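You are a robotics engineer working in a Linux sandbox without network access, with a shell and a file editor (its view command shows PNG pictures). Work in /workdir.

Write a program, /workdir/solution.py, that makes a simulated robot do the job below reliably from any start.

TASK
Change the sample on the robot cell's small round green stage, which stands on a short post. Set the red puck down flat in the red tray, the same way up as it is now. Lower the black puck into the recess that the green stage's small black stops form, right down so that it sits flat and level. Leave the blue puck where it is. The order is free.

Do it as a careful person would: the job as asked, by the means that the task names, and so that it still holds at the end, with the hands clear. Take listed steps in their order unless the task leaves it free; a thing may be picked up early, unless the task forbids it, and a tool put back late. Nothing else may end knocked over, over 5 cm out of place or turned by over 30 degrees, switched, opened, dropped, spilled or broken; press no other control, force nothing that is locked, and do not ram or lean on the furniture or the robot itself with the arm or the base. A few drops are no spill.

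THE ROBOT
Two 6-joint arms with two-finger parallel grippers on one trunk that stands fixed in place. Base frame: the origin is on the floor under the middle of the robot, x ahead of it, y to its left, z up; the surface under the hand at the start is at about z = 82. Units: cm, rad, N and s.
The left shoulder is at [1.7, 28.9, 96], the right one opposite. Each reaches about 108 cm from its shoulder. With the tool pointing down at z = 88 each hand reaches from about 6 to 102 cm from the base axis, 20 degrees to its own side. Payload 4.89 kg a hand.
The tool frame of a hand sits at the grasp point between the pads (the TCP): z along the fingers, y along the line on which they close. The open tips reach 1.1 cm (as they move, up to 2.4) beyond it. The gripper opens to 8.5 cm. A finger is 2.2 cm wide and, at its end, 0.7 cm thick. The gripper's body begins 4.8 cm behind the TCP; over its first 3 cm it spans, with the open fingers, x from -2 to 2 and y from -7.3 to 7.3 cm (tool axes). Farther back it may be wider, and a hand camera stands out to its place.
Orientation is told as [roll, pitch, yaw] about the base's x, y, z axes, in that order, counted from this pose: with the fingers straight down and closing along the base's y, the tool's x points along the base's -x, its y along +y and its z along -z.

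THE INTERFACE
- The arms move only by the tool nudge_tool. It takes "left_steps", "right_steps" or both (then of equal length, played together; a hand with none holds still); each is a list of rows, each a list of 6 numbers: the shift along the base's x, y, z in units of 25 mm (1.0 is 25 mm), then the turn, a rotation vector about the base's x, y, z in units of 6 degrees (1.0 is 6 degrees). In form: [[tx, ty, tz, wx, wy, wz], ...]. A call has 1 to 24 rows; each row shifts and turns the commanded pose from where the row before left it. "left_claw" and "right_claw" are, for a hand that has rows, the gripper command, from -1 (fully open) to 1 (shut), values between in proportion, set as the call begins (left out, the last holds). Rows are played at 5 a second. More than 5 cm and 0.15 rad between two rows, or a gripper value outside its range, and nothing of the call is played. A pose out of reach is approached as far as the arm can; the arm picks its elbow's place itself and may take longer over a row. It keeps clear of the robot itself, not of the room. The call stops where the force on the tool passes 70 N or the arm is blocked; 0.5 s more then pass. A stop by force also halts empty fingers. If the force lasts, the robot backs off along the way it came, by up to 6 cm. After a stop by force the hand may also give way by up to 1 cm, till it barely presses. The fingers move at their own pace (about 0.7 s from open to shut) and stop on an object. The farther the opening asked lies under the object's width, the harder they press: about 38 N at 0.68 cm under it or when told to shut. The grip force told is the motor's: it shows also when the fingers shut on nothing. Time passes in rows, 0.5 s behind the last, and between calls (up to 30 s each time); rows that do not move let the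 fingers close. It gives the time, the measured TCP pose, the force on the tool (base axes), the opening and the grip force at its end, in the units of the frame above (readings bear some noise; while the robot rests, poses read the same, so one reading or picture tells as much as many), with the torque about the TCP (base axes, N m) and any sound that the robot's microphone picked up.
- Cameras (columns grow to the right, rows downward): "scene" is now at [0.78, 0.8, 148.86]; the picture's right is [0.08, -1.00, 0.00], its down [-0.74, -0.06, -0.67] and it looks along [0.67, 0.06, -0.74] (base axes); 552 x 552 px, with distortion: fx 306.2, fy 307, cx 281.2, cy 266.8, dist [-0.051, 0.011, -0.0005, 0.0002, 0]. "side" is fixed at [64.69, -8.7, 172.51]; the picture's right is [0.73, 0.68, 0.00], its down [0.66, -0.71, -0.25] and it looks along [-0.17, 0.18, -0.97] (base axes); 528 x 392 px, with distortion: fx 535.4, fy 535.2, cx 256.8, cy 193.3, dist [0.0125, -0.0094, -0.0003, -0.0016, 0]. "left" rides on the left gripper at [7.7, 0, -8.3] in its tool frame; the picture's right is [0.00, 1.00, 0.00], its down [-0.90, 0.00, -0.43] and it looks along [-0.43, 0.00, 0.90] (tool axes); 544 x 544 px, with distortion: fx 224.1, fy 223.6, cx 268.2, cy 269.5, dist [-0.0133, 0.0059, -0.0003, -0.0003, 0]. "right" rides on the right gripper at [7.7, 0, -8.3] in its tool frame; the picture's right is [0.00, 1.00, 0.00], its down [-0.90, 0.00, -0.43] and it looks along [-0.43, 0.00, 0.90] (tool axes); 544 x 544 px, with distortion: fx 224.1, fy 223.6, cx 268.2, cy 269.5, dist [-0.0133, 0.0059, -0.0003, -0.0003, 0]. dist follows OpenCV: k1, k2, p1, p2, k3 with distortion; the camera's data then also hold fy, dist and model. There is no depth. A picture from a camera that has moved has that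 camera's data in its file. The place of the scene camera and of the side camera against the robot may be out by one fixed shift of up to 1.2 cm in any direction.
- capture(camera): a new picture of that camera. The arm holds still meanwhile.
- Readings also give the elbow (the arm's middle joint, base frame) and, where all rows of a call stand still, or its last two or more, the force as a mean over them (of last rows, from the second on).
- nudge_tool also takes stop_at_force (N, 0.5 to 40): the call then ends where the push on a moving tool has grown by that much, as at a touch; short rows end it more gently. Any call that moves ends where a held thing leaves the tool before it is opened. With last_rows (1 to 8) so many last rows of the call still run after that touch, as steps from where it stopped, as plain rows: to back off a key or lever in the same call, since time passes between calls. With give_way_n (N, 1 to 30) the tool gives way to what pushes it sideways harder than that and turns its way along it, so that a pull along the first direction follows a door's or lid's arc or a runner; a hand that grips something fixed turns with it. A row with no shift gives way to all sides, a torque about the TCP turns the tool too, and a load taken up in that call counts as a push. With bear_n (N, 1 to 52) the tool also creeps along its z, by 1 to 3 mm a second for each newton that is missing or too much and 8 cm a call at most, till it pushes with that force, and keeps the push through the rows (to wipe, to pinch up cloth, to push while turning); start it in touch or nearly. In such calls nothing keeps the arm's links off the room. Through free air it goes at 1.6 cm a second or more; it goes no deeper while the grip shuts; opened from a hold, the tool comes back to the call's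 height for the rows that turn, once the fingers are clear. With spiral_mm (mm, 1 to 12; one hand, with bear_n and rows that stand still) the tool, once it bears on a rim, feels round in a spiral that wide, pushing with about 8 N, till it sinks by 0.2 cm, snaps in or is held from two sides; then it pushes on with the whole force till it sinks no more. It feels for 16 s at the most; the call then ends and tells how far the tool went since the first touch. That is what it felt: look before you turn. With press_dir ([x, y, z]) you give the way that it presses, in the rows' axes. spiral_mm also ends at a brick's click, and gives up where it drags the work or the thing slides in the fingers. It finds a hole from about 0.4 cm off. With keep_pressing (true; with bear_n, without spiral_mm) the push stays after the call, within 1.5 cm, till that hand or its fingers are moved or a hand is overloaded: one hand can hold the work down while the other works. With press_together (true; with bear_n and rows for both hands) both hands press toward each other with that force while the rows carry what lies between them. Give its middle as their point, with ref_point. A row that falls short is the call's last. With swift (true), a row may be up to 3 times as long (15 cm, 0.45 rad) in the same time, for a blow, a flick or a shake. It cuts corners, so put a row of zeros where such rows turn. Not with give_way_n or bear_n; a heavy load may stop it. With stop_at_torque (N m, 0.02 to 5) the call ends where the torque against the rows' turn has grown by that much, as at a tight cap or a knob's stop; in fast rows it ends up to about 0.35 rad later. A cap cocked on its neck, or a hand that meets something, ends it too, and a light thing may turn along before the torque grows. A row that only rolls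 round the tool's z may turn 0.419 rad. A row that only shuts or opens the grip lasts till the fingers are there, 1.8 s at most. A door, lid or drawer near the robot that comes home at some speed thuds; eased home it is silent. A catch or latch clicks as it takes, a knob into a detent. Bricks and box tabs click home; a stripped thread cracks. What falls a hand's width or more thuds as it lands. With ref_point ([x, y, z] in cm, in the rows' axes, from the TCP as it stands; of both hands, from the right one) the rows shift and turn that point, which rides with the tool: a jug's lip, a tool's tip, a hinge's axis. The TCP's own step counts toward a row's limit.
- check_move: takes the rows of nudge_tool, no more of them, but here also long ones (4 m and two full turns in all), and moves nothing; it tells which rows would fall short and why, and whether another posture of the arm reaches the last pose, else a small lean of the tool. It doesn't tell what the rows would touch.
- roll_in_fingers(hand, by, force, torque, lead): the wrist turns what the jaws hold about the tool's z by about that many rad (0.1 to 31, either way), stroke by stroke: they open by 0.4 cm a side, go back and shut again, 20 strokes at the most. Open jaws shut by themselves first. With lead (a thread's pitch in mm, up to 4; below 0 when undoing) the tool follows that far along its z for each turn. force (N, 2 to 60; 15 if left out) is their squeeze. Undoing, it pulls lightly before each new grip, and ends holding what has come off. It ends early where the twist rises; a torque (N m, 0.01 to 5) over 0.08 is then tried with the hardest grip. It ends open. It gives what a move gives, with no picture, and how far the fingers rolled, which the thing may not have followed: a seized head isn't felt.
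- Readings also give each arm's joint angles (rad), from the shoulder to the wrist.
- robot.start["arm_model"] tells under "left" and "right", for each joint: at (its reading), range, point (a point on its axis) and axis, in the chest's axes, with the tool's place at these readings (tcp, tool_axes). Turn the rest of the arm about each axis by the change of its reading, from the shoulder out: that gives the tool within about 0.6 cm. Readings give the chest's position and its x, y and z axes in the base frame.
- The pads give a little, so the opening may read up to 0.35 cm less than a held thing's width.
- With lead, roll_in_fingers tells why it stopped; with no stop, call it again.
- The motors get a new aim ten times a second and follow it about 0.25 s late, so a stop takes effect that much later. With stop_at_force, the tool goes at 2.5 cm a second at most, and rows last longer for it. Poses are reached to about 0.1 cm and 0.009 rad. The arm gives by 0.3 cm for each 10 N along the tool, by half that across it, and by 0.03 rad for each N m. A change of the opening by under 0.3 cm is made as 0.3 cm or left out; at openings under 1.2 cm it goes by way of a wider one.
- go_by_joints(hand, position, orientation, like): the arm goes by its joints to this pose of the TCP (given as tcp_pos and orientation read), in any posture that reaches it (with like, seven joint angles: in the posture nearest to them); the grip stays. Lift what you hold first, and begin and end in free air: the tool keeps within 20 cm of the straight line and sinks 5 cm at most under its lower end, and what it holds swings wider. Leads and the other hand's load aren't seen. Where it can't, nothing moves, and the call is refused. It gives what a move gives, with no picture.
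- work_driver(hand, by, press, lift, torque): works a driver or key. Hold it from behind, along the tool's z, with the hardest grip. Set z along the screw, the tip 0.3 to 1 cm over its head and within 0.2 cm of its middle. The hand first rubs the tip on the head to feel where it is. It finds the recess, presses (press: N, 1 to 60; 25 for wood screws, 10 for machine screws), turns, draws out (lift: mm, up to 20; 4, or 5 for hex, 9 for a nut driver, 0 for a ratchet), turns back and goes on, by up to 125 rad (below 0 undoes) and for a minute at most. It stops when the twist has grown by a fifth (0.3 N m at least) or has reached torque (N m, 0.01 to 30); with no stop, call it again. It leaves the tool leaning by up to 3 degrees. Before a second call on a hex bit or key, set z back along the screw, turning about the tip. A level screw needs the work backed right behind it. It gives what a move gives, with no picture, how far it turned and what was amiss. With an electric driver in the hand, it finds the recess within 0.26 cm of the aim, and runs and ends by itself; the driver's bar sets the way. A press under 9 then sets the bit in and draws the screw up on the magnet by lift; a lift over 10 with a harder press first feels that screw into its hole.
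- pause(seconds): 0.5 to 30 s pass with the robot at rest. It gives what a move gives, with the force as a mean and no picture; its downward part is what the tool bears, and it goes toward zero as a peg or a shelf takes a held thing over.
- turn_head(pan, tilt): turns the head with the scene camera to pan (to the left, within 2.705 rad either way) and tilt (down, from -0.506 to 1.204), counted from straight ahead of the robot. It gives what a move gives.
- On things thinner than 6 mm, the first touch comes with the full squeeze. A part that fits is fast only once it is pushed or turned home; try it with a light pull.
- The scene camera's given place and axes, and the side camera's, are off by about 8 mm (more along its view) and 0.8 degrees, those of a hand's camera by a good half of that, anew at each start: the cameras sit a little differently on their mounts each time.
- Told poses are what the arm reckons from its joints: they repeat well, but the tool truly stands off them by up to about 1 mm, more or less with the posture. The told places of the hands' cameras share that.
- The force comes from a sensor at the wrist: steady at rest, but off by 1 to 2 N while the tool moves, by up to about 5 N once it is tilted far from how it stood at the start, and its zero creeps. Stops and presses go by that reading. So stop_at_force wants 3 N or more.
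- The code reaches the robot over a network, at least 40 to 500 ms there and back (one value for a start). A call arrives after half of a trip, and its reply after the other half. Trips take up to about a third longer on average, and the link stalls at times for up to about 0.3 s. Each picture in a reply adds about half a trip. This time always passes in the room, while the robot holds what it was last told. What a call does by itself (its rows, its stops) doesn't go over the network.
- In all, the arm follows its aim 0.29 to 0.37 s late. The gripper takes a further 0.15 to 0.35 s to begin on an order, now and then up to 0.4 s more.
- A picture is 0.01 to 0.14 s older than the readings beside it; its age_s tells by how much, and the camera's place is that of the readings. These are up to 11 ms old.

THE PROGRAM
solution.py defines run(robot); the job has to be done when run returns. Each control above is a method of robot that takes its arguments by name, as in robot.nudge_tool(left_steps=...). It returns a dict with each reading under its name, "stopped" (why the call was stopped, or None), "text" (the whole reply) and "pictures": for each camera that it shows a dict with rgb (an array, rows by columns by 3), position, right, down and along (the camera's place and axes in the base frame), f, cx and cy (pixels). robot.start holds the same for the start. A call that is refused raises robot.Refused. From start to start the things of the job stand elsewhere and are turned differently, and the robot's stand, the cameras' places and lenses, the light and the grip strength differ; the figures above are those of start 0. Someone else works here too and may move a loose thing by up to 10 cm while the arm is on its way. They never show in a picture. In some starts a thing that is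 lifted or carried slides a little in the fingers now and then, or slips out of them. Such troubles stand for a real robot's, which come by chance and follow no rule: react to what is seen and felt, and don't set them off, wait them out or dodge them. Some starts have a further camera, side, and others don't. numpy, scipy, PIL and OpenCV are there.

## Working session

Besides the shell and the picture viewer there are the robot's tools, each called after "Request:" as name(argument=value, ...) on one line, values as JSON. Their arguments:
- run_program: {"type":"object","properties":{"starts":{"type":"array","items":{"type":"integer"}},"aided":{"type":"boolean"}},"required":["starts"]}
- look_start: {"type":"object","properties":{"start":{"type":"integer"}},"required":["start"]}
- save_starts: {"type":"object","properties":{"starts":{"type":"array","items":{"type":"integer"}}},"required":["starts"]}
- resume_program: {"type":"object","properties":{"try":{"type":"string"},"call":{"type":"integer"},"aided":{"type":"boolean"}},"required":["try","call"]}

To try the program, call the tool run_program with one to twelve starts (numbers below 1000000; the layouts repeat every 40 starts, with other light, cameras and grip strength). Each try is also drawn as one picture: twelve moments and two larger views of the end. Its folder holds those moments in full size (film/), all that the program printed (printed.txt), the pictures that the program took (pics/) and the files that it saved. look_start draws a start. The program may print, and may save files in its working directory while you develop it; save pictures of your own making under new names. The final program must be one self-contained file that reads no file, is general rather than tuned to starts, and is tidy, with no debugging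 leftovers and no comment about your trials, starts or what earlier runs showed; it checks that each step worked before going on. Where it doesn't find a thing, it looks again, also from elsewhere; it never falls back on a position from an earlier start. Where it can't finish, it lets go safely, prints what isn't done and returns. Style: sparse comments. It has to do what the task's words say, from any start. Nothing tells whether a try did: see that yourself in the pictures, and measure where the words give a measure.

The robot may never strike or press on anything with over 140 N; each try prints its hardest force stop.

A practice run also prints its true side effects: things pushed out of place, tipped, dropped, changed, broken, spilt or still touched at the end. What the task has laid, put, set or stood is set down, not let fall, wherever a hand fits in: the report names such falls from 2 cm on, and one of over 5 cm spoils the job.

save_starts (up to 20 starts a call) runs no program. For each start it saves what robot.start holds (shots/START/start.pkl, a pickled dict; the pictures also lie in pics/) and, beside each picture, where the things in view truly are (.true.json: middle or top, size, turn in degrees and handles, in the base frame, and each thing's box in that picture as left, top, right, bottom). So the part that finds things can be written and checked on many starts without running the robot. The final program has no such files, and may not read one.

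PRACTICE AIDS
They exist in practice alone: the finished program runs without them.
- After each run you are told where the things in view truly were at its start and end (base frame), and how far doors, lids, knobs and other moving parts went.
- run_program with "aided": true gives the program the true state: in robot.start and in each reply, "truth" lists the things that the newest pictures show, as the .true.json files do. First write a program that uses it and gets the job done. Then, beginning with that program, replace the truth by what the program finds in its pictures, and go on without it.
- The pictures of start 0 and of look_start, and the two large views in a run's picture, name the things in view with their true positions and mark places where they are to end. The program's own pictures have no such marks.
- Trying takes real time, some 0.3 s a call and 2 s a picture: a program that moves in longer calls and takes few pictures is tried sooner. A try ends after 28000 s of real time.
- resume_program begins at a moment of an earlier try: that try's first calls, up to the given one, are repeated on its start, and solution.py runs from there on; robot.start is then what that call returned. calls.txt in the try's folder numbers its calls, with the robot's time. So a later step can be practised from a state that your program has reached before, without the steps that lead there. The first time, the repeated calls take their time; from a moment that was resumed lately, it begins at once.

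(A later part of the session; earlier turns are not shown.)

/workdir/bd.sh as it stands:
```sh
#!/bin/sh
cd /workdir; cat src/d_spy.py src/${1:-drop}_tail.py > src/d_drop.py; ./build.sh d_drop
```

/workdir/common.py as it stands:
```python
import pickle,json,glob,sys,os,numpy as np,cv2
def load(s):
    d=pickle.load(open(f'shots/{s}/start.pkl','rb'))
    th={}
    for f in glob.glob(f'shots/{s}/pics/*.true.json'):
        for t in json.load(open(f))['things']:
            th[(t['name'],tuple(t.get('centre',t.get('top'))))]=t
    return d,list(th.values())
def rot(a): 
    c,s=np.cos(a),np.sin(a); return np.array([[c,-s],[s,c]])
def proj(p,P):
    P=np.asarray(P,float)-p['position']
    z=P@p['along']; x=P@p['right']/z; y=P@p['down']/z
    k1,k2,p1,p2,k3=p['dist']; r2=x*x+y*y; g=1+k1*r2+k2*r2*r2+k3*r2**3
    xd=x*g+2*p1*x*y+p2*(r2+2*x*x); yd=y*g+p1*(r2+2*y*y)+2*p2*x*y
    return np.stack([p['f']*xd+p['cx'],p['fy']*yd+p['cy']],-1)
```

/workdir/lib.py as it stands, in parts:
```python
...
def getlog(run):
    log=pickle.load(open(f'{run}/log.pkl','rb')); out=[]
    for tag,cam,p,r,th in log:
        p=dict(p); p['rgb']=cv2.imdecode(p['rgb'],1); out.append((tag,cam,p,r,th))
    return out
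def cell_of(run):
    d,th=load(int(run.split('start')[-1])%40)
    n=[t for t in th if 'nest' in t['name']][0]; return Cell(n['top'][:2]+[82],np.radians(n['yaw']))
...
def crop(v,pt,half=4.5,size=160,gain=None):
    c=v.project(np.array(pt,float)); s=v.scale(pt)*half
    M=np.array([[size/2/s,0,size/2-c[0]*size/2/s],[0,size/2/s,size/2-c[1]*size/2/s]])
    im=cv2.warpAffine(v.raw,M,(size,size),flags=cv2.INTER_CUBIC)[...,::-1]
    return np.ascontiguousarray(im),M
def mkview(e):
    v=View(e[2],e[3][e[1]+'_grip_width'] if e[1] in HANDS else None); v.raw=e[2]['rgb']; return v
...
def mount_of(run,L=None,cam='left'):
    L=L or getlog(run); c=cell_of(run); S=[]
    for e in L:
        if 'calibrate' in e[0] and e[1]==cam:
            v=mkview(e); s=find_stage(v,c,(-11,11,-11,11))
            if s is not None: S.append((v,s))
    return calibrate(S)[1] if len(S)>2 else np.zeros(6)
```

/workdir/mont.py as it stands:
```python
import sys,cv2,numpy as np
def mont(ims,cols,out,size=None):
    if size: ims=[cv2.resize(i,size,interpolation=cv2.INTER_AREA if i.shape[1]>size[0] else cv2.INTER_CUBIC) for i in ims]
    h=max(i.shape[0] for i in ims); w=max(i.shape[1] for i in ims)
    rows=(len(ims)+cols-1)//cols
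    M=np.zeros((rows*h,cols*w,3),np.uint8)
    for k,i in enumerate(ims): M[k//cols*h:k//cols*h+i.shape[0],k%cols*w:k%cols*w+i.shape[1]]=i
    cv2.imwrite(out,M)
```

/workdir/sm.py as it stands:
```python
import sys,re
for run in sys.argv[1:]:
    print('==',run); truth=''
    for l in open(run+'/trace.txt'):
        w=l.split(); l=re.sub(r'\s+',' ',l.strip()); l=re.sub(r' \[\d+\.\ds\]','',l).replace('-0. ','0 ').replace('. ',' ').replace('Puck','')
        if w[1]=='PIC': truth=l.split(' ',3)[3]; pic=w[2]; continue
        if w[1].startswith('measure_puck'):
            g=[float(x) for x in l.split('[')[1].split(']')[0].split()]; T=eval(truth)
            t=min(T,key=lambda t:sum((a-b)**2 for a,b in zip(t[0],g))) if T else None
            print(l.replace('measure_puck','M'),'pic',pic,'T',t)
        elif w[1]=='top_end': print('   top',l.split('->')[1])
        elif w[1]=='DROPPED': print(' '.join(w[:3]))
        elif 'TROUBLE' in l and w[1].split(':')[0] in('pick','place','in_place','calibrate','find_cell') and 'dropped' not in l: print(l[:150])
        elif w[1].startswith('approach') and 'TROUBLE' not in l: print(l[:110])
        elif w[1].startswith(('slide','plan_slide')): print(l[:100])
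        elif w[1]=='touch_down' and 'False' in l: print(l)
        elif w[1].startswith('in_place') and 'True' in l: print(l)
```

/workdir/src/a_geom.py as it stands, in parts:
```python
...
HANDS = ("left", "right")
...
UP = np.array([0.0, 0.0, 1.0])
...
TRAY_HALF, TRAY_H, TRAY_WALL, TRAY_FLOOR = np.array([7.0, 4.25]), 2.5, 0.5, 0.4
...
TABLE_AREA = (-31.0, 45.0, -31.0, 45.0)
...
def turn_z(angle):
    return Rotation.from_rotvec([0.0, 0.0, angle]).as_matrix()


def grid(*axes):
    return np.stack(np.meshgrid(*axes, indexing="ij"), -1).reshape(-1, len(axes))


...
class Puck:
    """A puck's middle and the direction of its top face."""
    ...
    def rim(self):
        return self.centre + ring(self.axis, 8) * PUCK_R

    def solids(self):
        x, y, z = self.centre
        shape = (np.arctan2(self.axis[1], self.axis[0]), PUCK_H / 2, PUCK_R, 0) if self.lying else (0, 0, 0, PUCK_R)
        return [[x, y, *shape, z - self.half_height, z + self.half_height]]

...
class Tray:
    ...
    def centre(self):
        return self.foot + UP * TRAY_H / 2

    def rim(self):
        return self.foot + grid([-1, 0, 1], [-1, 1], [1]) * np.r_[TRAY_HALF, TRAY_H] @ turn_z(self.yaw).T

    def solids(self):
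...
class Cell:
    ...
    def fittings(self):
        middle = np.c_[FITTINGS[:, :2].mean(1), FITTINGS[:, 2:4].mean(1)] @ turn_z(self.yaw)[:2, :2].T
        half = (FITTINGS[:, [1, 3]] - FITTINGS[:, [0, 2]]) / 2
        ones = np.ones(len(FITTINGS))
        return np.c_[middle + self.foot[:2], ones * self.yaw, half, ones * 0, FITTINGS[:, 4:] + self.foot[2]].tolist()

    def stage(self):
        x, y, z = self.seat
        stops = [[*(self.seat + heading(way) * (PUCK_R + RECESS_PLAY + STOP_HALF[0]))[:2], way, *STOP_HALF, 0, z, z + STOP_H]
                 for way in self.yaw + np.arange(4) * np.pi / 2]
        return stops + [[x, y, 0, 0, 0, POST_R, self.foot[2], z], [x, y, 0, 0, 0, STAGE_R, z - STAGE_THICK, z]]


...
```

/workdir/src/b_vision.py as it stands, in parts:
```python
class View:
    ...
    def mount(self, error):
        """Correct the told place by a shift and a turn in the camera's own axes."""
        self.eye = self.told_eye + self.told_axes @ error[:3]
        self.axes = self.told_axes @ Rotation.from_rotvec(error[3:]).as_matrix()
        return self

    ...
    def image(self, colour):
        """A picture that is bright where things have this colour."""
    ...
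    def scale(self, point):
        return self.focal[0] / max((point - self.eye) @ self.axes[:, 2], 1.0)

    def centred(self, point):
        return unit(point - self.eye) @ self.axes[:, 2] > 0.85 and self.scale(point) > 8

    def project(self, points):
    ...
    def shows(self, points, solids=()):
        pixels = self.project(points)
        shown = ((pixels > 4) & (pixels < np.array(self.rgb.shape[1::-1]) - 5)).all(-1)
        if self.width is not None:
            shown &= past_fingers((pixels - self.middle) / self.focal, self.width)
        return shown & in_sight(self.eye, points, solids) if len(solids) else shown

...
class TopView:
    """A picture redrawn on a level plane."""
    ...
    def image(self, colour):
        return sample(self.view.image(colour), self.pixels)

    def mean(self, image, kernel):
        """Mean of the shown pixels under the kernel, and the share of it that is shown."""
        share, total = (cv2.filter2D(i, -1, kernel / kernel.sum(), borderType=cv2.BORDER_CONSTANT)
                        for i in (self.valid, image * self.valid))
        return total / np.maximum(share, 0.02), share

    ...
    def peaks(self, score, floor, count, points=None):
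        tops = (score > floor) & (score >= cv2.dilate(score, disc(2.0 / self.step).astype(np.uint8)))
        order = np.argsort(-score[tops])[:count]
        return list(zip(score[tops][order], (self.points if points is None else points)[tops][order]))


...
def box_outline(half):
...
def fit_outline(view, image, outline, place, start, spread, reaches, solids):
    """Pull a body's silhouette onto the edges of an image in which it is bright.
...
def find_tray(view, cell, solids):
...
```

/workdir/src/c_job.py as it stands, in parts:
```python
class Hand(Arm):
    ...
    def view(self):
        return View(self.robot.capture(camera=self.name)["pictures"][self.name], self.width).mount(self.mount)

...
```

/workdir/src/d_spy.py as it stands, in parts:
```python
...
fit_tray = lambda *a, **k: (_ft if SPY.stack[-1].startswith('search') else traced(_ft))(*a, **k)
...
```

```bash
cd /workdir && ./bd.sh corner
```

```text
1455 solution.py
```

Request:
run_program(starts=[231,200], aided=true)

```text
start 231: the program ran to its end; ended at 1233 s after 483 calls; force stops 0; side effects: cell1 piece tipped; reject tray was pushed out of place; picture: runs/025_start231/film.png
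truly, at the start (base frame, cm): round workpiece middle [75.9, 13.4, 91.2], turned -1.0 degrees; reject tray top [69.7, -1.4, 82.4], turned 89.0 degrees; round workpiece middle [91.7, -10.0, 83.2], turned 60.0 degrees; first cell pick-up nest top [75.9, 13.4, 90.0], turned -1.0 degrees; reject tray middle [69.7, -1.4, 83.2], turned 89.0 degrees
truly, at the end (base frame, cm): round workpiece middle [62.4, -2.4, 84.6], turned -97.0 degrees; reject tray top [64.5, 0.9, 82.4], turned 87.0 degrees; round workpiece middle [75.8, 13.4, 91.2], turned 55.0 degrees; first cell pick-up nest top [75.9, 13.4, 90.0], turned -1.0 degrees
truly, parts that move: first robot wrist turns from -100 (shut) to 30 (open) degrees: 0 at the start, 0 to 0 on the way, 0 at the end; first robot turret turns from -70 (shut) to 70 (open) degrees: 0 at the start, 0 to 0 on the way, 0 at the end; first cell master button slides from 0 (shut) to 4 (open) mm: -0 at the start, -0 to -0 on the way, -0 at the end; first cell teach button slides from 0 (shut) to 4 (open) mm: -0 at the start, -0 to -0 on the way, -0 at the end; first cell emergency stop slides from 0 (shut) to 10 (open) mm: 0 at the start, 0 to 0 on the way, 0 at the end; first cell motors button slides from 0 (shut) to 4 (open) mm: -0 at the start, -0 to -0 on the way, -0 at the end; first robot cell hand turntable turns from 0 (shut) to 360 (open) degrees: 0 at the start, 0 to 0 on the way, 0 at the end; first cell start button slides from 0 (shut) to 4 (open) mm: -0 at the start, -0 to -0 on the way, -0 at the end
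n into the open first.
Starting over with the red puck: the left hand did not arrive: stopped in row 9 (left hand): the force on the tool changed by as much as was asked.
Starting over with the red puck: the left hand did not arrive: stopped in row 10 (left hand): the force on the tool changed by as much as was asked.
Starting over with the red puck: the left hand did not arrive: stopped in row 10 (left hand): the force on the tool changed by as much as was asked.
Starting over with the red puck: the left hand did not arrive: stopped in row 9 (left hand): the force on the tool changed by as much as was asked.
Starting over with the red puck: the left hand did not arrive: stopped in row 9 (left hand): the force on the tool changed by as much as was asked.
Starting over with the red puck: the left hand did not arrive: stopped in row 9 (left hand): the force on the tool changed by as much as was asked.
Starting over with the red puck: the left hand did not arrive: stopped in row 9 (left hand): the force on the tool changed by as much as was asked.
Starting over with the red puck: the left hand did not arrive: stopped in row 9 (left hand): the force on the tool changed by as much as was asked.
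Starting over with the red puck: the left hand did not arrive: stopped in row 9 (left hand): the force on the tool changed by as much as was asked.
Starting over with the red puck: the left hand did not arrive: stopped in row 10 (left hand): the force on the tool changed by as much as was asked.
Starting over with the red puck: the left hand did not arrive: stopped in row 10 (left hand): the force on the tool changed by as much as was asked.
Starting over with the red puck: the left hand did not arrive: stopped in row 10 (left hand): the force on the tool changed by as much as was asked.
Starting over with the red puck: the left hand did not arrive: stopped in row 10 (left hand): the force on the tool changed by as much as was asked.
Starting over with the red puck: the left hand did not arrive: stopped in row 10 (left hand): the force on the tool changed by as much as was asked.
Starting over with the red puck: the left hand did not arrive: stopped in row 10 (left hand): the force on the tool changed by as much as was asked.
Starting over with the red puck: the left hand did not arrive: stopped in row 10 (left hand): the force on the tool changed by as much as was asked.
Not done: the red puck is not in the red tray.
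The black puck sits flat in the recess of the stage.

start 200: the program ran to its end; ended at 516 s after 209 calls; force stops 0; side effects: none; picture: runs/025_start200/film.png
truly, at the start (base frame, cm): round workpiece middle [71.0, 4.8, 91.2], turned -5.0 degrees; reject tray top [63.9, -9.6, 82.4], turned 85.0 degrees; round workpiece middle [73.8, -2.2, 83.2], turned 18.0 degrees; first cell pick-up nest top [71.0, 4.8, 90.0], turned -5.0 degrees; reject tray middle [63.9, -9.6, 83.2], turned 85.0 degrees; first cell master button middle [36.6, 8.5, 76.5], slid to -0.0 (shut 0.0, open 0.4); first cell emergency stop middle [30.3, 9.0, 78.8], slid to 0.0 (shut 0.0, open 1.0)
truly, at the end (base frame, cm): round workpiece middle [64.0, -9.6, 83.6], turned -2.0 degrees; reject tray top [63.9, -9.6, 82.4], turned 85.0 degrees; round workpiece middle [71.0, 4.8, 91.2], turned 27.0 degrees; first cell pick-up nest top [71.0, 4.8, 90.0], turned -5.0 degrees
truly, parts that move: first cell master button slides from 0 (shut) to 4 (open) mm: -0 at the start, -0 to -0 on the way, -0 at the end; first cell emergency stop slides from 0 (shut) to 10 (open) mm: 0 at the start, 0 to 0 on the way, 0 at the end; first robot wrist turns from -100 (shut) to 30 (open) degrees: 0 at the start, 0 to 0 on the way, 0 at the end; first robot turret turns from -70 (shut) to 70 (open) degrees: 0 at the start, 0 to 0 on the way, 0 at the end; first cell teach button slides from 0 (shut) to 4 (open) mm: -0 at the start, -0 to -0 on the way, -0 at the end; first cell motors button slides from 0 (shut) to 4 (open) mm: -0 at the start, -0 to -0 on the way, -0 at the end; first cell start button slides from 0 (shut) to 4 (open) mm: -0 at the start, -0 to -0 on the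 way, -0 at the end; first cell home button slides from 0 (shut) to 4 (open) mm: -0 at the start, -0 to -0 on the way, -0 at the end
Starting over with the red puck: dropped.
Starting over with the red puck: it had to be drawn into the open first.
Starting over with the red puck: dropped.
Starting over with the red puck: it had to be drawn into the open first.
Starting over with the black puck: dropped.
Starting over with the black puck: it had to be drawn into the open first.
The red puck sits flat in the red tray.
The black puck sits flat in the recess of the stage.
```

```bash
cd /workdir && python sm.py runs/025_start231 | cut -c1-170 | head -48; python sm.py runs/025_start200 | cut -c1-150
```

```text
== runs/025_start231
31.3 approach:red -> ([75.92 13.31 93.14 -2.09 0 ], ([0 0 1.89],[0 0 -1.]))
48.8 DROPPED red
92.8 M:red -> (([67.85 -6.98 84.4 ],[0.09 1 0 ]), 0.10) pic 12 T ([70.9, -5.3, 83.6], 0)
121.8 M:red -> (([70.93 -5.32 83.65],[0 0 1.]), 0.62) pic 17 T ([70.9, -5.3, 83.6], 0)
   top  [0 0 1.]
121.8 plan_slide:red -> ([70.68 -4.7 87.31 -0.87 0 ], [-1.48 3.72 0 0 0 ])
154.6 slide:red -> None
154.6 pick:red TROUBLE it had to be drawn into the open first
182.2 M:red -> (([69.35 -1.62 83.65],[0 0 1.]), 0.68) pic 22 T ([69.3, -1.6, 83.6], 0)
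   top  [0 0 1.]
190.5 approach:red -> ([69.33 -1.56 84.99 0.17 0 ], ([0 0 1.34],[0 0 -1.]))
204.6 DROPPED red
245.6 M:red -> (([68.04 -5.66 83.65],[0 0 1.]), 0.67) pic 30 T ([68.0, -5.7, 83.6], 0)
   top  [0 0 1.]
245.6 plan_slide:red -> ([68.31 -5.05 87.31 0.87 0 ], [1.58 3.67 0 0 0 ])
277.7 slide:red -> None
277.7 pick:red TROUBLE it had to be drawn into the open first
300.4 M:red -> (([69.54 -2.07 83.65],[0 0 1.]), 0.63) pic 35 T ([69.5, -2.1, 83.6], 0)
   top  [0 0 1.]
309.4 approach:red -> ([69.52 -2.13 84.99 -2.97 0 ], ([0 0 1.34],[0 0 -1.]))
348.2 M:red -> (([69.66 -1.3 83.65],[0 0 1.]), 0.65) pic 42 T ([69.6, -1.3, 83.6], 0)
   top  [0 0 1.]
348.2 in_place:red -> True
359.4 approach:black -> ([91.3 -9.3 85.39 2.09 -0.52], ([-0.42 0 2.22],[ 0.5 0 -0.87]))
376.2 DROPPED black
407.7 M:black -> (([64.82 3.06 84 ],[-0.99 -0.11 0 ]), 0.00) pic 48 T ([69.6, -1.3, 83.6], 0)
440.0 M:black -> (([67.84 -5.98 83.65],[0 0 1.]), 0.58) pic 53 T ([67.8, -6.0, 83.6], 0)
   top  [0 0 1.]
440.0 plan_slide:black -> ([67.15 -5.7 87.55 -0.17 -0.4 ], [-6.43 2.77 0 0 0 ])
476.1 slide:black -> None
476.1 pick:black TROUBLE it had to be drawn into the open first
534.9 M:black -> (([96.72 -2.36 84 ],[1 0.09 0 ]), 0.12) pic 62 T ([85.1, -3.2, 83.2], 0)
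581.4 M:black -> (([94.14 1.83 84.18],[ 0.71 -0.03 0.71]), 0.16) pic 71 T ([85.1, -3.2, 83.2], 0)
617.9 M:black -> (([62.4 -3.44 83.65],[0 -0.04 1 ]), 0.48) pic 76 T ([62.4, -3.5, 83.6], 0)
   top  [0 -0.04 1 ]
663.7 M:red -> (([64.55 0.97 83.65],[0 0 1.]), 0.72) pic 83 T ([64.5, 1.0, 83.6], 0)
   top  [0 0 1.]
671.8 approach:black -> ([62.34 -3.37 85.54 1.22 0 ], ([0 0 1.89],[0 0 -1.]))
675.9 pick:black TROUBLE the left hand did not arrive: stopped in row 13 (left hand): the force on the tool changed by as much as was asked
756.9 M:black -> (([95.75 -1.26 83.77],[ 0.82 -0.06 0.57]), 0.24) pic 95 T ([85.1, -3.2, 83.2], 0)
793.5 M:black -> (([94.26 -1.28 85.29],[ 0.61 -0.03 0.8 ]), 0.22) pic 102 T ([85.1, -3.2, 83.2], 0)
823.5 M:black -> (([94.91 3.04 84 ],[ 1 -0.02 0 ]), 0.14) pic 107 T ([85.1, -3.2, 83.2], 0)
876.3 M:black -> (([62.4 -3.5 83.71],[0.01 0.01 1 ]), 0.46) pic 114 T ([62.4, -3.5, 83.6], 0)
   top  [0.01 0.01 1 ]
890.1 plan_slide:black -> ([62.77 -4.28 87.47 -1.92 0.1 ], [ 2 -0.03 0 0 0 ])
917.1 slide:black -> None
917.1 pick:black TROUBLE it had to be drawn into the open first
== runs/025_start200
29.4 approach:red -> ([70.99 4.82 93.13 -1.4 0 ], ([0 0 1.89],[0 0 -1.]))
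45.5 DROPPED red
75.2 M:red -> (([ 61.91 -12.55 83.65],[0 0 1.]), 0.67) pic 10 T ([61.9, -12.6, 83.6], 0)
   top  [0 0 1.]
75.2 plan_slide:red -> ([ 62.22 -11.96 87.31 -1.05 0 ], [0.93 1.77 0 0 0 ])
105.6 slide:red -> None
105.6 pick:red TROUBLE it had to be drawn into the open first
128.9 M:red -> (([ 62.76 -10.91 83.65],[0 0 1.]), 0.63) pic 15 T ([62.7, -10.9, 83.6], 0)
   top  [0 0 1.]
137.8 approach:red -> ([ 62.86 -10.91 84.98 -3.14 0 ], ([0 0 1.34],[0 0 -1.]))
151.4 DROPPED red
182.6 M:red -> (([65.99 -5.94 83.65],[0 0 1.]), 0.58) pic 21 T ([66.0, -5.9, 83.6], 0)
   top  [0 0 1.]
182.6 plan_slide:red -> ([65.68 -6.53 87.31 -2.44 0 ], [-1.86 -3.54 0 0 0 ])
214.4 slide:red -> None
214.4 pick:red TROUBLE it had to be drawn into the open first
243.4 M:red -> (([64.25 -9.29 83.65],[0 0 1.]), 0.64) pic 26 T ([64.2, -9.3, 83.6], 0)
   top  [0 0 1.]
251.3 approach:red -> ([64.25 -9.24 84.98 0 0 ], ([0 0 1.34],[0 0 -1.]))
290.6 M:red -> (([64 -9.56 83.65],[0 0 1.]), 0.66) pic 33 T ([64.0, -9.6, 83.6], 0)
   top  [0 0 1.]
311.0 in_place:red -> True
316.2 approach:black -> ([73.96 -2.42 85.29 -0.87 -0.17], ([-0.1 0 2.06],[ 0.17 0 -0.98]))
330.2 DROPPED black
357.7 M:black -> (([65.5 -5.38 83.65],[0 0 1.]), 0.45) pic 42 T ([65.5, -5.4, 83.6], 0)
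   top  [0 0 1.]
357.7 plan_slide:black -> ([65.49 -4.77 87.41 -2.44 -0.1 ], [-1.99 0.18 0 0 0 ])
386.2 slide:black -> None
386.2 pick:black TROUBLE it had to be drawn into the open first
415.5 M:black -> (([63.55 -5.17 83.65],[0 0 1.]), 0.43) pic 47 T ([63.5, -5.2, 83.6], 0)
   top  [0 0 1.]
415.5 plan_slide:black -> None
433.9 approach:black -> ([63.61 -5.14 86.28 -1.57 0 ], ([0 0 2.64],[0 0 -1.]))
470.8 M:black -> (([71 4.78 91.25],[0 0 1.]), 0.38) pic 54 T ([71.0, 4.8, 91.2], 0)
   top  [0 0 1.]
470.8 in_place:black -> True
486.9 M:red -> (([63.98 -9.56 83.65],[0 0 1.]), 0.66) pic 57 T ([64.0, -9.6, 83.6], 0)
   top  [0 0 1.]
486.9 in_place:red -> True
504.4 M:black -> (([71 4.8 91.25],[0 0 1.]), 0.37) pic 60 T ([71.0, 4.8, 91.2], 0)
   top  [0 0 1.]
504.4 in_place:black -> True
```

```bash
cd /workdir && python sm.py runs/025_start231 | cut -c1-170 | sed -n '49,70p'; grep -n -E "^ *6(6[3-9]|7[0-9])\." runs/025_start231/trace.txt | cut -c1-200 | head -24
```

```text
961.6 M:black -> (([64.39 -3.49 83.65],[0 0 1.]), 0.43) pic 122 T ([64.3, -3.5, 83.6], 0)
   top  [0 0 1.]
972.6 approach:black -> ([64.39 -3.51 86.29 -1.57 0 ], ([0 0 2.64],[0 0 -1.]))
1012.9 M:black -> (([75.87 13.33 91.25],[0 0 1.]), 0.39) pic 129 T ([75.8, 13.4, 91.2], 0)
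   top  [0 0 1.]
1012.9 in_place:black -> True
1032.5 M:red -> (([64.56 0.99 83.65],[0 0 1.]), 0.64) pic 132 T ([64.5, 1.0, 83.6], 0)
   top  [0 0 1.]
1040.6 approach:red -> ([64.81 0.95 85.69 -3.14 0.17], ([0.1 0 2.06],[-0.17 0 -0.98]))
1065.2 place TROUBLE the left hand did not arrive: stopped in row 9 (left hand): the force on the tool changed by as much as was asked
1073.2 place TROUBLE the left hand did not arrive: stopped in row 10 (left hand): the force on the tool changed by as much as was asked
1081.3 place TROUBLE the left hand did not arrive: stopped in row 10 (left hand): the force on the tool changed by as much as was asked
1089.1 place TROUBLE the left hand did not arrive: stopped in row 9 (left hand): the force on the tool changed by as much as was asked
1096.9 place TROUBLE the left hand did not arrive: stopped in row 9 (left hand): the force on the tool changed by as much as was asked
1104.8 place TROUBLE the left hand did not arrive: stopped in row 9 (left hand): the force on the tool changed by as much as was asked
1112.7 place TROUBLE the left hand did not arrive: stopped in row 9 (left hand): the force on the tool changed by as much as was asked
1120.8 place TROUBLE the left hand did not arrive: stopped in row 9 (left hand): the force on the tool changed by as much as was asked
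1128.9 place TROUBLE the left hand did not arrive: stopped in row 9 (left hand): the force on the tool changed by as much as was asked
1138.2 place TROUBLE the left hand did not arrive: stopped in row 10 (left hand): the force on the tool changed by as much as was asked
1146.7 place TROUBLE the left hand did not arrive: stopped in row 10 (left hand): the force on the tool changed by as much as was asked
1155.1 place TROUBLE the left hand did not arrive: stopped in row 10 (left hand): the force on the tool changed by as much as was asked
1163.5 place TROUBLE the left hand did not arrive: stopped in row 10 (left hand): the force on the tool changed by as much as was asked
387: 663.7     . nudge l [67.04, 2.14, 94.79] [-0.002, -0.527, 1.518] 5.48 0.2 [0.1, 0.2, 0.9] 
388: 663.7     PIC 83 [([64.5, 1.0, 83.6], 0), ([62.4, -3.5, 83.6], 0), ([85.1, -3.2, 83.2], 0)]
389: 663.7      fit_puck:red -> (Puck([64.55  0.97 83.65],[0. 0. 1.]), 0.72) [0.0s]
390: 663.7     measure_puck:red -> (Puck([64.55  0.97 83.65],[0. 0. 1.]), 0.72) [3.3s]
391: 663.7     top_end -> [0. 0. 1.] [0.0s]
392: 663.7    anything_moved -> True [6.6s]
393: 663.7    plan:black -> 0.76 held [-0. -0. -1.] take [ 5.5  62.43 -3.5  85.54  1.22  0.  ] put [ 5.5  75.84 13.32 93.14  1.4   0.  ] [0. 0. 1.] [0.6s]
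394: 670.1    . nudge l [67.14, -5.14, 95.5] [0.002, -0.284, 1.033] 5.48 0.1 [0.3, 0.6, 0.1] 
395: 671.8    . nudge l [62.34, -3.5, 90.52] [0.002, 0.002, 1.216] 5.48 0.0 [0.4, 0.4, -0.1] 
396: 671.8    PIC 84 [([64.5, 1.0, 83.6], 0), ([62.4, -3.5, 83.6], 0), ([85.1, -3.2, 83.2], 0)]
397: 671.8     fit_puck:black -> (Puck([62.34 -3.37 83.65],[-0.   -0.04  1.  ]), 0.50) [0.1s]
398: 671.8     fit_puck:red -> (Puck([64.48  0.99 83.65],[0. 0. 1.]), 0.65) [0.0s]
399: 671.8    anything_moved -> False [0.1s]
400: 671.8   approach:black -> ([62.34 -3.37 85.54  1.22  0.  ], Puck([0.   0.   1.89],[-0. -0. -1.])) [47.2s]
401: 675.9   . nudge l [62.41, -3.38, 86.43] [0.005, 0.0, 1.225] 5.51 0.3 [-0.6, 0.8, 0.6] ["stopped in row 13 (left hand): the force on the tool changed by as much as was asked; the commanded pose no
402: 675.9  pick:black TROUBLE the left hand did not arrive: stopped in row 13 (left hand): the force on the tool changed by as much as was asked
403: 677.6   . pause l [62.41, -3.38, 86.45] [0.003, 0.002, 1.225] 5.51 0.6 [-0.6, 0.6, 0.2] 
```

```bash
cd /workdir && grep -n -E "tray|Tray" runs/025_start231/trace.txt | cut -c1-150 | sed -n '1,200p' | awk '{$1=$1};1' | tail -42 | head -30
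```

```text
16: 25.1 search:tray -> (Tray([69.7 -1.37 82. ],89.8), 0.30) [0.1s]
20: 25.1 search:tray -> (Tray([69.6 -1.39 82. ],89.6), 0.50) [0.1s]
29: 31.3 search:tray -> (Tray([69.56 -1.43 82. ],88.5), 0.45) [0.1s]
224: 348.2 search:tray -> (Tray([69.78 -1.49 82. ],89.0), 0.27) [0.1s]
368: 629.1 search:tray -> (Tray([64.48 1.09 82. ],87.7), 0.26) [0.1s]
371: 629.1 search:tray -> (Tray([64.5 1.09 82. ],87.8), 0.32) [0.1s]
374: 632.7 search:tray -> (Tray([61.99 3.69 82. ],-2.0), 0.42) [0.1s]
503: 890.1 search:tray -> (Tray([64.54 0.96 82. ],87.6), 0.46) [0.1s]
506: 890.1 search:tray -> (Tray([64.54 0.96 82. ],87.6), 0.46) [0.1s]
604:1032.5 search:tray -> (Tray([61.76 -1.96 82. ],-2.6), 0.48) [0.1s]
606:1032.5 search:tray -> (Tray([61.76 -1.96 82. ],-2.7), 0.46) [0.1s]
```

```bash
cd /workdir && grep -E "^ *(629.1|632.7|1032.5|348.2) +PIC" runs/025_start231/trace.txt | cut -c1-60; cat > t21.py <<'E'
from lib import *
run='runs/025_start231'; L=getlog(run); c=cell_of(run); m=mount_of(run,L); ims=[]
for k in map(int,sys.argv[1:]):
    v=mkview(L[k]).mount(m); S=c.fittings()+c.stage()+Puck([64.5,1,83.65]).solids()
    t,merit=find_tray(v,c,S); im=np.ascontiguousarray(v.raw[...,::-1])
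    if t is not None:
        print(k,t.foot,np.degrees(t.yaw),merit)
        for p in v.project(t.rim()): cv2.circle(im,tuple(map(int,p)),3,(0,255,255),-1)
    top=TopView(v,c,TABLE_AREA,.4,TRAY_H/2,S); red=np.clip((top.image('red')-.33)/.1,0,1)
    ims+=[cv2.resize(im,(330,330)),cv2.resize(np.uint8(np.dstack([top.valid*120,top.valid*120,red*255]))[:100,:100],(330,330),interpolation=0)]
mont(ims,4,'v/a1.png')
E
python t21.py 78 132
```

```text
 348.2   PIC 42 [([69.6, -1.3, 83.6], 0), ([91.7, -10.0, 83.
 629.1    PIC 77 [([64.5, 1.0, 83.6], 0), ([62.4, -3.5, 83.6
 632.7     PIC 78 [([64.5, 1.0, 83.6], 0), ([62.4, -3.5, 83.
1032.5   PIC 132 [([64.5, 1.0, 83.6], 0), ([75.8, 13.4, 91.2
78 [62.    3.69 82.  ] -1.987685295323737 0.43181818181818177
132 [61.76 -1.96 82.  ] -2.6383821581750904 0.47916666666666663
```

View /workdir/v/a1.png

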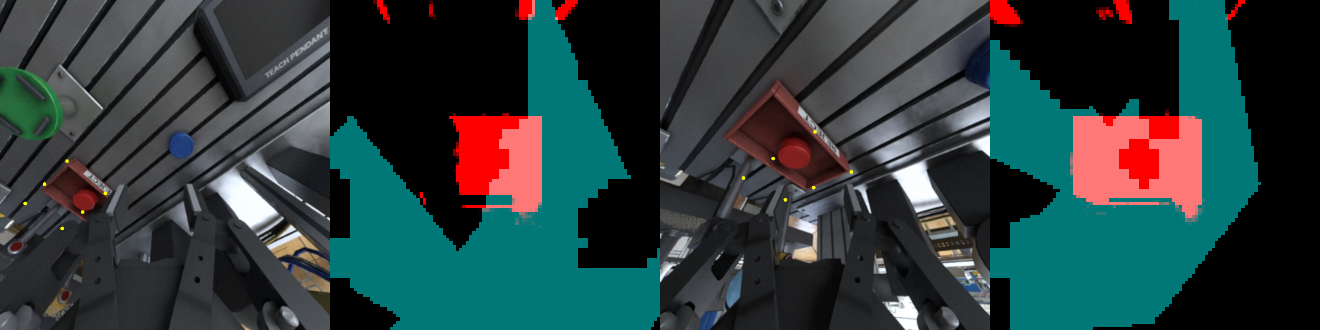

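```bash
cd /workdir && cat > t22.py <<'E'
from lib import *
rows=[]
def cands(view, cell, solids):
    top = TopView(view, cell, TABLE_AREA, 0.4, TRAY_H / 2, solids)
    red = np.clip((top.image("red") - 0.33) / 0.1, 0, 1) * top.valid
    offsets = grid(*[np.arange(-24, 25) * 0.4] * 2, [0])
    guesses = []
    for yaw in np.radians(np.arange(0, 180, 10)):
        beyond = (abs(offsets @ turn_z(yaw))[:, :2] - TRAY_HALF).max(1).reshape(49, 49)
        inside, around = np.float32(beyond < 0), np.float32((beyond >= 0) & (beyond < 2))
        score = cv2.filter2D(2 * red - top.valid, -1, inside) - cv2.filter2D(red, -1, around)
        guesses += [(share, point, yaw) for share, point in top.peaks(score / inside.sum(), 0.2, 1)]
    guesses.sort(key=lambda guess: -guess[0])
    return [(s,*fit_tray(view, Tray(point - UP * TRAY_H / 2, cell.yaw + yaw), solids)) for s, point, yaw in guesses[:2]]
for run in sorted(glob.glob('runs/02[45]*')):
    L=getlog(run); c=cell_of(run); m={h:mount_of(run,L,h) for h in HANDS}
    for i,e in enumerate(L):
        T=[t for t in e[4] or [] if 'tray' in t['name'] and 'centre' in t]
        if not T or 'find_cell' in e[0]: continue
        T=Tray(T[0]['centre'][:2]+[82],np.radians(T[0]['yaw'])); v=mkview(e).mount(m[e[1]])
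        S=c.fittings()+c.stage()+[s for t in e[4] if 'workp' in t['name'] for s in Puck(t['centre']).solids()]
        rim=v.shows(T.rim(),S).mean()
        rows.append((run,i,e[0],rim,v.scale(T.centre),[(s,me,np.linalg.norm(t.foot-T.foot),abs(np.sin(t.yaw-T.yaw)),v.shows(t.rim(),S).mean(),v.centred(t.centre)) for s,t,me in cands(v,c,S)]))
pickle.dump(rows,open('tray.pkl','wb'))
E
time python t22.py; python - <<'E'
import pickle,numpy as np
np.set_printoptions(precision=2,suppress=True,linewidth=200)
rows=pickle.load(open('/workdir/tray.pkl','rb')); print(len(rows))
for r in rows:
    if r[5]:
        b=max(r[5],key=lambda c:c[1])
        if b[1]>.2 and (b[2]>.7 or b[3]>.1): print(r[0][5:],r[1],r[2][-14:],'rim %.2f sc %.0f'%r[3:5],np.array(r[5]).ravel())
E
```

```text
562
024_start224 16 in_place:black rim 0.33 sc 17 [0.28 0.52 3.92 1.   0.33 0.   0.28 0.47 0.06 0.   0.33 0.  ]
024_start224 25 anything_moved rim 0.33 sc 9 [0.24 0.45 3.87 1.   0.33 1.  ]
024_start225 5 d/approach:red rim 0.83 sc 7 [0.66 0.41 0.76 0.02 0.83 0.   0.65 0.44 1.42 0.01 0.83 0.  ]
024_start225 6 d/approach:red rim 0.83 sc 7 [0.66 0.41 0.74 0.02 0.83 0.   0.65 0.43 1.4  0.01 0.83 0.  ]
024_start225 13 approach:black rim 0.50 sc 16 [0.62 0.03 0.67 0.07 0.5  0.   0.6  0.4  0.9  0.   0.5  0.  ]
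024_start225 19 in_place:black rim 1.00 sc 7 [0.47 0.35 0.77 0.01 1.   0.   0.46 0.34 0.76 0.02 1.   0.  ]
024_start225 24 in_place:black rim 0.83 sc 8 [0.54 0.25 1.59 0.   0.83 0.   0.49 0.32 1.64 0.04 0.83 0.  ]
024_start227 18 in_place:black rim 0.83 sc 7 [0.51 0.28 0.86 0.06 0.83 0.   0.49 0.31 0.85 0.06 0.83 0.  ]
024_start227 23 in_place:black rim 0.83 sc 8 [0.58 0.32 1.53 0.   0.83 0.   0.5  0.32 1.53 0.   0.83 0.  ]
024_start228 8  rim 1.00 sc 15 [0.51 0.35 1.06 0.01 1.   1.   0.5  0.12 0.19 0.05 1.   1.  ]
024_start228 19 /place/carry rim 1.00 sc 8 [0.48 0.26 2.18 0.01 1.   0.   0.41 0.23 2.19 0.02 1.   0.  ]
024_start228 20 anything_moved rim 0.50 sc 10 [ 0.26  0.36  3.81  1.    0.5   1.    0.26 -0.02  1.23  0.17  0.5   1.  ]
024_start228 28 ace/touch_down rim 0.50 sc 18 [0.38 0.54 3.84 1.   0.5  0.   0.37 0.52 0.11 0.   0.5  0.  ]
024_start228 29 ace/touch_down rim 0.50 sc 19 [0.37 0.54 3.85 1.   0.33 0.   0.36 0.49 0.11 0.   0.5  0.  ]
024_start229 17 in_place:black rim 1.00 sc 9 [0.58 0.46 1.51 0.   1.   0.   0.48 0.46 1.51 0.   1.   0.  ]
024_start229 22 in_place:black rim 0.33 sc 19 [0.27 0.33 0.24 0.01 0.33 0.   0.24 0.38 3.88 1.   0.5  0.  ]
024_start230 13 /place/carry rim 0.33 sc 7 [0.5  0.35 3.39 0.02 0.67 0.   0.48 0.35 3.39 0.02 0.67 0.  ]
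024_start230 14 ace/touch_down rim 0.33 sc 8 [0.46 0.45 3.43 0.01 0.33 1.   0.44 0.47 3.43 0.01 0.33 1.  ]
024_start230 15 ace/touch_down rim 0.17 sc 8 [0.36 0.31 3.39 0.   0.33 1.   0.35 0.31 3.39 0.01 0.33 1.  ]
024_start232 17 in_place:black rim 1.00 sc 8 [0.59 0.35 1.63 0.   1.   1.   0.48 0.35 1.63 0.   1.   1.  ]
024_start233 27 approach:black rim 0.33 sc 26 [0.36 0.35 0.8  0.01 0.33 0.   0.34 0.35 0.8  0.01 0.33 0.  ]
024_start233 29 ace/touch_down rim 0.33 sc 8 [0.41 0.42 3.36 0.   0.33 1.   0.4  0.4  3.37 0.01 0.33 1.  ]
024_start233 30 ace/touch_down rim 0.33 sc 8 [0.36 0.4  3.32 0.02 0.33 1.   0.35 0.4  3.33 0.02 0.33 1.  ]
024_start234 18  rim 0.67 sc 8 [0.45 0.35 0.58 0.01 0.67 1.   0.37 0.38 4.52 1.   0.5  1.  ]
024_start234 27 /in_place:red rim 0.33 sc 7 [0.32 0.28 3.63 0.01 0.33 0.   0.31 0.28 3.62 0.   0.33 0.  ]
024_start234 37 /place/carry rim 0.67 sc 16 [0.59 0.27 1.12 0.   0.67 1.   0.55 0.27 1.12 0.   0.67 1.  ]
024_start234 38 ace/touch_down rim 0.67 sc 19 [0.33 0.53 4.08 1.   0.67 1.   0.32 0.54 2.   0.   0.5  1.  ]
024_start234 43 approach:black rim 0.33 sc 22 [0.35 0.38 1.01 0.   0.33 0.   0.34 0.38 1.01 0.   0.33 0.  ]
024_start234 46 ace/touch_down rim 0.50 sc 19 [0.35 0.47 0.1  0.01 0.5  0.   0.33 0.49 4.   1.   0.33 0.  ]
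024_start234 48 in_place:black rim 0.83 sc 8 [0.56 0.64 1.55 0.   1.   0.   0.49 0.64 1.55 0.   1.   0.  ]
024_start235 12 approach:black rim 0.33 sc 36 [0.34 0.35 3.93 1.   0.17 0.   0.34 0.33 0.14 0.01 0.33 0.  ]
024_start235 14 ace/touch_down rim 0.50 sc 9 [0.56 0.3  3.46 0.   0.67 1.   0.53 0.28 3.45 0.01 0.67 1.  ]
024_start235 15 ace/touch_down rim 0.50 sc 9 [0.56 0.25 3.49 0.   0.5  1.   0.55 0.27 3.47 0.   0.5  1.  ]
024_start235 25 in_place:black rim 0.67 sc 8 [0.49 0.4  3.13 0.03 0.5  1.   0.48 0.3  3.38 0.03 0.5  1.  ]
025_start200 21 h:red/plan:red rim 1.00 sc 12 [ 0.52  0.24  0.81  0.    0.83  1.    0.51 -0.02  1.25  0.19  1.    1.  ]
025_start200 50 ace/touch_down rim 0.33 sc 8 [0.25 0.26 2.44 0.   0.17 0.  ]
025_start200 51 ace/touch_down rim 0.17 sc 8 [0.23 0.31 2.18 0.   0.33 0.  ]
025_start200 59 in_place:black rim 0.33 sc 19 [0.25 0.42 4.01 1.   0.17 0.   0.25 0.42 0.17 0.   0.33 0.  ]
025_start231 55 ack/plan:black rim 0.67 sc 11 [0.51 0.34 0.12 0.01 0.67 0.   0.46 0.35 0.93 0.01 0.67 0.  ]
025_start231 77 approach:black rim 1.00 sc 14 [0.33 0.33 0.19 0.01 1.   1.   0.32 0.34 4.02 1.   0.83 1.  ]
025_start231 78 anything_moved rim 0.33 sc 8 [0.36 0.43 3.75 1.   0.5  0.   0.3  0.43 3.75 1.   0.5  0.  ]
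025_start231 80 anything_moved rim 0.50 sc 14 [0.41 0.48 3.74 1.   0.5  0.   0.41 0.33 0.87 0.01 0.5  0.  ]
025_start231 89 ack/plan:black rim 0.67 sc 9 [0.38 0.21 2.7  1.   0.5  0.   0.32 0.44 3.74 1.   0.5  0.  ]
025_start231 124 /place/carry rim 0.33 sc 7 [0.23 0.28 3.76 1.   0.5  0.   0.2  0.26 0.17 0.01 0.33 0.  ]
025_start231 132 /in_place:red rim 1.00 sc 12 [0.48 0.48 3.96 1.   0.67 1.   0.46 0.46 3.96 1.   0.67 1.  ]
025_start231 152 in_place:black rim 0.33 sc 19 [0.29 0.19 2.71 1.   0.5  0.   0.26 0.26 3.83 1.   0.5  0.  ]
real	1m11.668s
user	1m11.481s
sys	0m0.312s
```

```bash
cd /workdir && cat > t21.py <<'E'
from lib import *
ims=[]
for a in sys.argv[1:]:
    r,k=a.split(':'); run=glob.glob(f'runs/{r}')[0]; k=int(k); L=getlog(run); c=cell_of(run); m=mount_of(run,L); e=L[k]
    v=mkview(L[k]).mount(m); S=c.fittings()+c.stage()+[s for t in e[4] if 'workp' in t['name'] for s in Puck(t['centre']).solids()]
    t,merit=find_tray(v,c,S); T=[t for t in e[4] or [] if 'tray' in t['name'] and 'centre' in t][0]
    im,M=crop(v,T['centre'],11,300)
    if t is not None:
        print(k,t.foot,np.degrees(t.yaw),merit,T['centre'])
        R=turn_z(t.yaw); P=t.centre+box_outline(np.r_[TRAY_HALF,TRAY_H/2])((v.eye-t.centre)@R)[0]@R.T
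        for p,s in zip(v.project(P)@M[:,:2].T+M[:,2],v.shows(P,S)): cv2.circle(im,tuple(map(int,p)),1,(0,255,255) if s else (255,0,0),-1)
    ims+=[im]
mont(ims,4,'v/a1.png')
E
python t21.py 024*234:48 024*232:17 024*229:17 024*225:5 024*228:8 024*230:14 024*228:19 024*234:37
```

```text
48 [ 64.33 -16.52  82.  ] 91.8188065944288 0.6418918918918919 [64.6, -15.0, 83.2]
17 [ 67.08 -21.83  82.  ] 90.04718200976875 0.35465116279069764 [67.1, -20.2, 83.2]
17 [ 64.92 -23.21  82.  ] 84.82174619607245 0.4593023255813954 [65.0, -21.7, 83.2]
5 [64.17 -8.46 82.  ] 90.48329798311441 0.4383116883116883 [64.6, -7.1, 83.2]
8 [65.7  -8.95 82.  ] 92.30292324978868 0.35465116279069764 [65.8, -10.0, 83.2]
14 [68.    2.62 82.  ] 82.48108216109925 0.4709302325581395 [67.8, -0.8, 83.2]
19 [ 65.74 -12.18  82.  ] 92.64951171556454 0.2616279069767442 [65.8, -10.0, 83.2]
37 [ 63.49 -14.85  82.  ] 91.78378062640041 0.2723880597014925 [64.6, -15.0, 83.2]
```

View /workdir/v/a1.png

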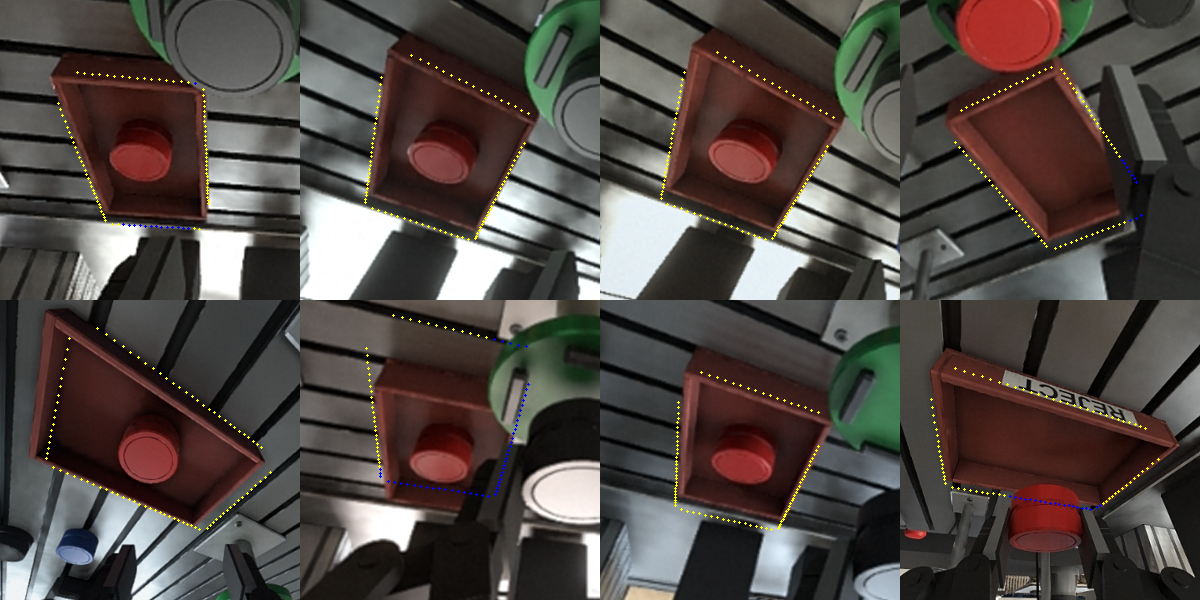

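```bash
cd /workdir && cat > t22.py <<'E'
from lib import *
rows=[]
def guesses_of(view, cell, solids):
    top = TopView(view, cell, TABLE_AREA, 0.4, TRAY_H / 2, solids)
    red = np.clip((top.image("red") - 0.33) / 0.1, 0, 1) * top.valid
    offsets = grid(*[np.arange(-24, 25) * 0.4] * 2, [0])
    guesses = []
    for yaw in np.radians(np.arange(0, 180, 10)):
        beyond = (abs(offsets @ turn_z(yaw))[:, :2] - TRAY_HALF).max(1).reshape(49, 49)
        inside, around = np.float32(beyond < 0), np.float32((beyond >= 0) & (beyond < 2))
        score = cv2.filter2D(2 * red - top.valid, -1, inside) - cv2.filter2D(red, -1, around)
        guesses += [(share, point, yaw) for share, point in top.peaks(score / inside.sum(), 0.2, 1)]
    guesses.sort(key=lambda guess: -guess[0])
    return [(s,Tray(point - UP * TRAY_H / 2, cell.yaw + yaw)) for s, point, yaw in guesses[:2]]
OL=box_outline(np.r_[TRAY_HALF, TRAY_H / 2] - 0.05)
def ft(view,guess,solids,cap):
    image=cv2.GaussianBlur(np.minimum(view.image("red"),cap),(0,0),0.7) if cap<1 else view.image('red')
    values, support = fit_outline(view, image, OL,
                                  lambda values: (np.r_[values[:2], guess.centre[2]], turn_z(values[2])),
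                                  np.r_[guess.centre[:2], guess.yaw], [2, 2, 0.3], (1.5, 1.0, 0.5, 0.25), solids)
    t=Tray(np.r_[values[:2], guess.foot[2]], values[2]); R=turn_z(t.yaw); P=t.centre+OL((view.eye-t.centre)@R)[0]@R.T
    return t,support,view.shows(P,solids).mean()
for run in sorted(glob.glob('runs/02[45]*')):
    L=getlog(run); c=cell_of(run); m={h:mount_of(run,L,h) for h in HANDS}
    for i,e in enumerate(L):
        T=[t for t in e[4] or [] if 'tray' in t['name'] and 'centre' in t]
        if not T or 'find_cell' in e[0]: continue
        T=Tray(T[0]['centre'][:2]+[82],np.radians(T[0]['yaw'])); v=mkview(e).mount(m[e[1]])
        S=c.fittings()+c.stage()+[s for t in e[4] if 'workp' in t['name'] for s in Puck(t['centre']).solids()]
        rim=v.shows(T.rim(),S).mean(); G=guesses_of(v,c,S); R={}
        for cap in (0.4,0.46,0.52,9):
            R[cap]=[]
            for s,g in G:
                t,su,sh=ft(v,g,S,cap); R[cap].append((s,su,sh,np.linalg.norm(t.foot-T.foot),abs(np.sin(t.yaw-T.yaw))))
        rows.append((run,i,e[0],rim,v.scale(T.centre),v.centred(T.centre),R))
pickle.dump(rows,open('tray.pkl','wb'))
E
time python t22.py; cat > t23.py <<'E'
import pickle,numpy as np
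np.set_printoptions(precision=2,suppress=True,linewidth=200)
rows=pickle.load(open('/workdir/tray.pkl','rb')); print(len(rows))
for cap in (0.4,0.46,0.52,9):
  for den in (.5,.85,1):
    B=np.array([max([(c[1]*max(c[2],.5)/max(c[2],den)-.25,*c) for c in r[6][cap]],default=(-1,0,0,0,0,0)) for r in rows]); chk=np.array([r[3]>.7 and r[4]>=7 for r in rows])
    ok=B[:,0]>.33; ok2=(B[:,0]>.2)&chk
    print(cap,den,'accepted',ok.sum(),'err>.5/.9/2',[(B[ok,4]>t).sum() for t in (.5,.9,2)],'med',np.median(B[ok,4]).round(2),'| checks',chk.sum(),'false alarms',(chk&((B[:,0]<.2)|(B[:,4]>.9))).sum())
E
python t23.py
```

```text
562
0.4 0.5 accepted 214 err>.5/.9/2 [np.int64(59), np.int64(30), np.int64(23)] med 0.35 | checks 261 false alarms 42
0.4 0.85 accepted 65 err>.5/.9/2 [np.int64(16), np.int64(1), np.int64(0)] med 0.36 | checks 261 false alarms 44
0.4 1 accepted 28 err>.5/.9/2 [np.int64(12), np.int64(2), np.int64(0)] med 0.46 | checks 261 false alarms 67
0.46 0.5 accepted 252 err>.5/.9/2 [np.int64(52), np.int64(31), np.int64(23)] med 0.31 | checks 261 false alarms 26
0.46 0.85 accepted 99 err>.5/.9/2 [np.int64(17), np.int64(4), np.int64(0)] med 0.31 | checks 261 false alarms 25
0.46 1 accepted 45 err>.5/.9/2 [np.int64(10), np.int64(2), np.int64(0)] med 0.33 | checks 261 false alarms 45
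0.52 0.5 accepted 269 err>.5/.9/2 [np.int64(45), np.int64(29), np.int64(22)] med 0.27 | checks 261 false alarms 19
0.52 0.85 accepted 116 err>.5/.9/2 [np.int64(15), np.int64(4), np.int64(0)] med 0.27 | checks 261 false alarms 20
0.52 1 accepted 65 err>.5/.9/2 [np.int64(10), np.int64(3), np.int64(0)] med 0.28 | checks 261 false alarms 40
9 0.5 accepted 336 err>.5/.9/2 [np.int64(40), np.int64(29), np.int64(20)] med 0.18 | checks 261 false alarms 22
9 0.85 accepted 191 err>.5/.9/2 [np.int64(9), np.int64(7), np.int64(0)] med 0.17 | checks 261 false alarms 23
9 1 accepted 126 err>.5/.9/2 [np.int64(8), np.int64(7), np.int64(0)] med 0.17 | checks 261 false alarms 34
real	2m3.200s
user	2m3.010s
sys	0m0.288s
```

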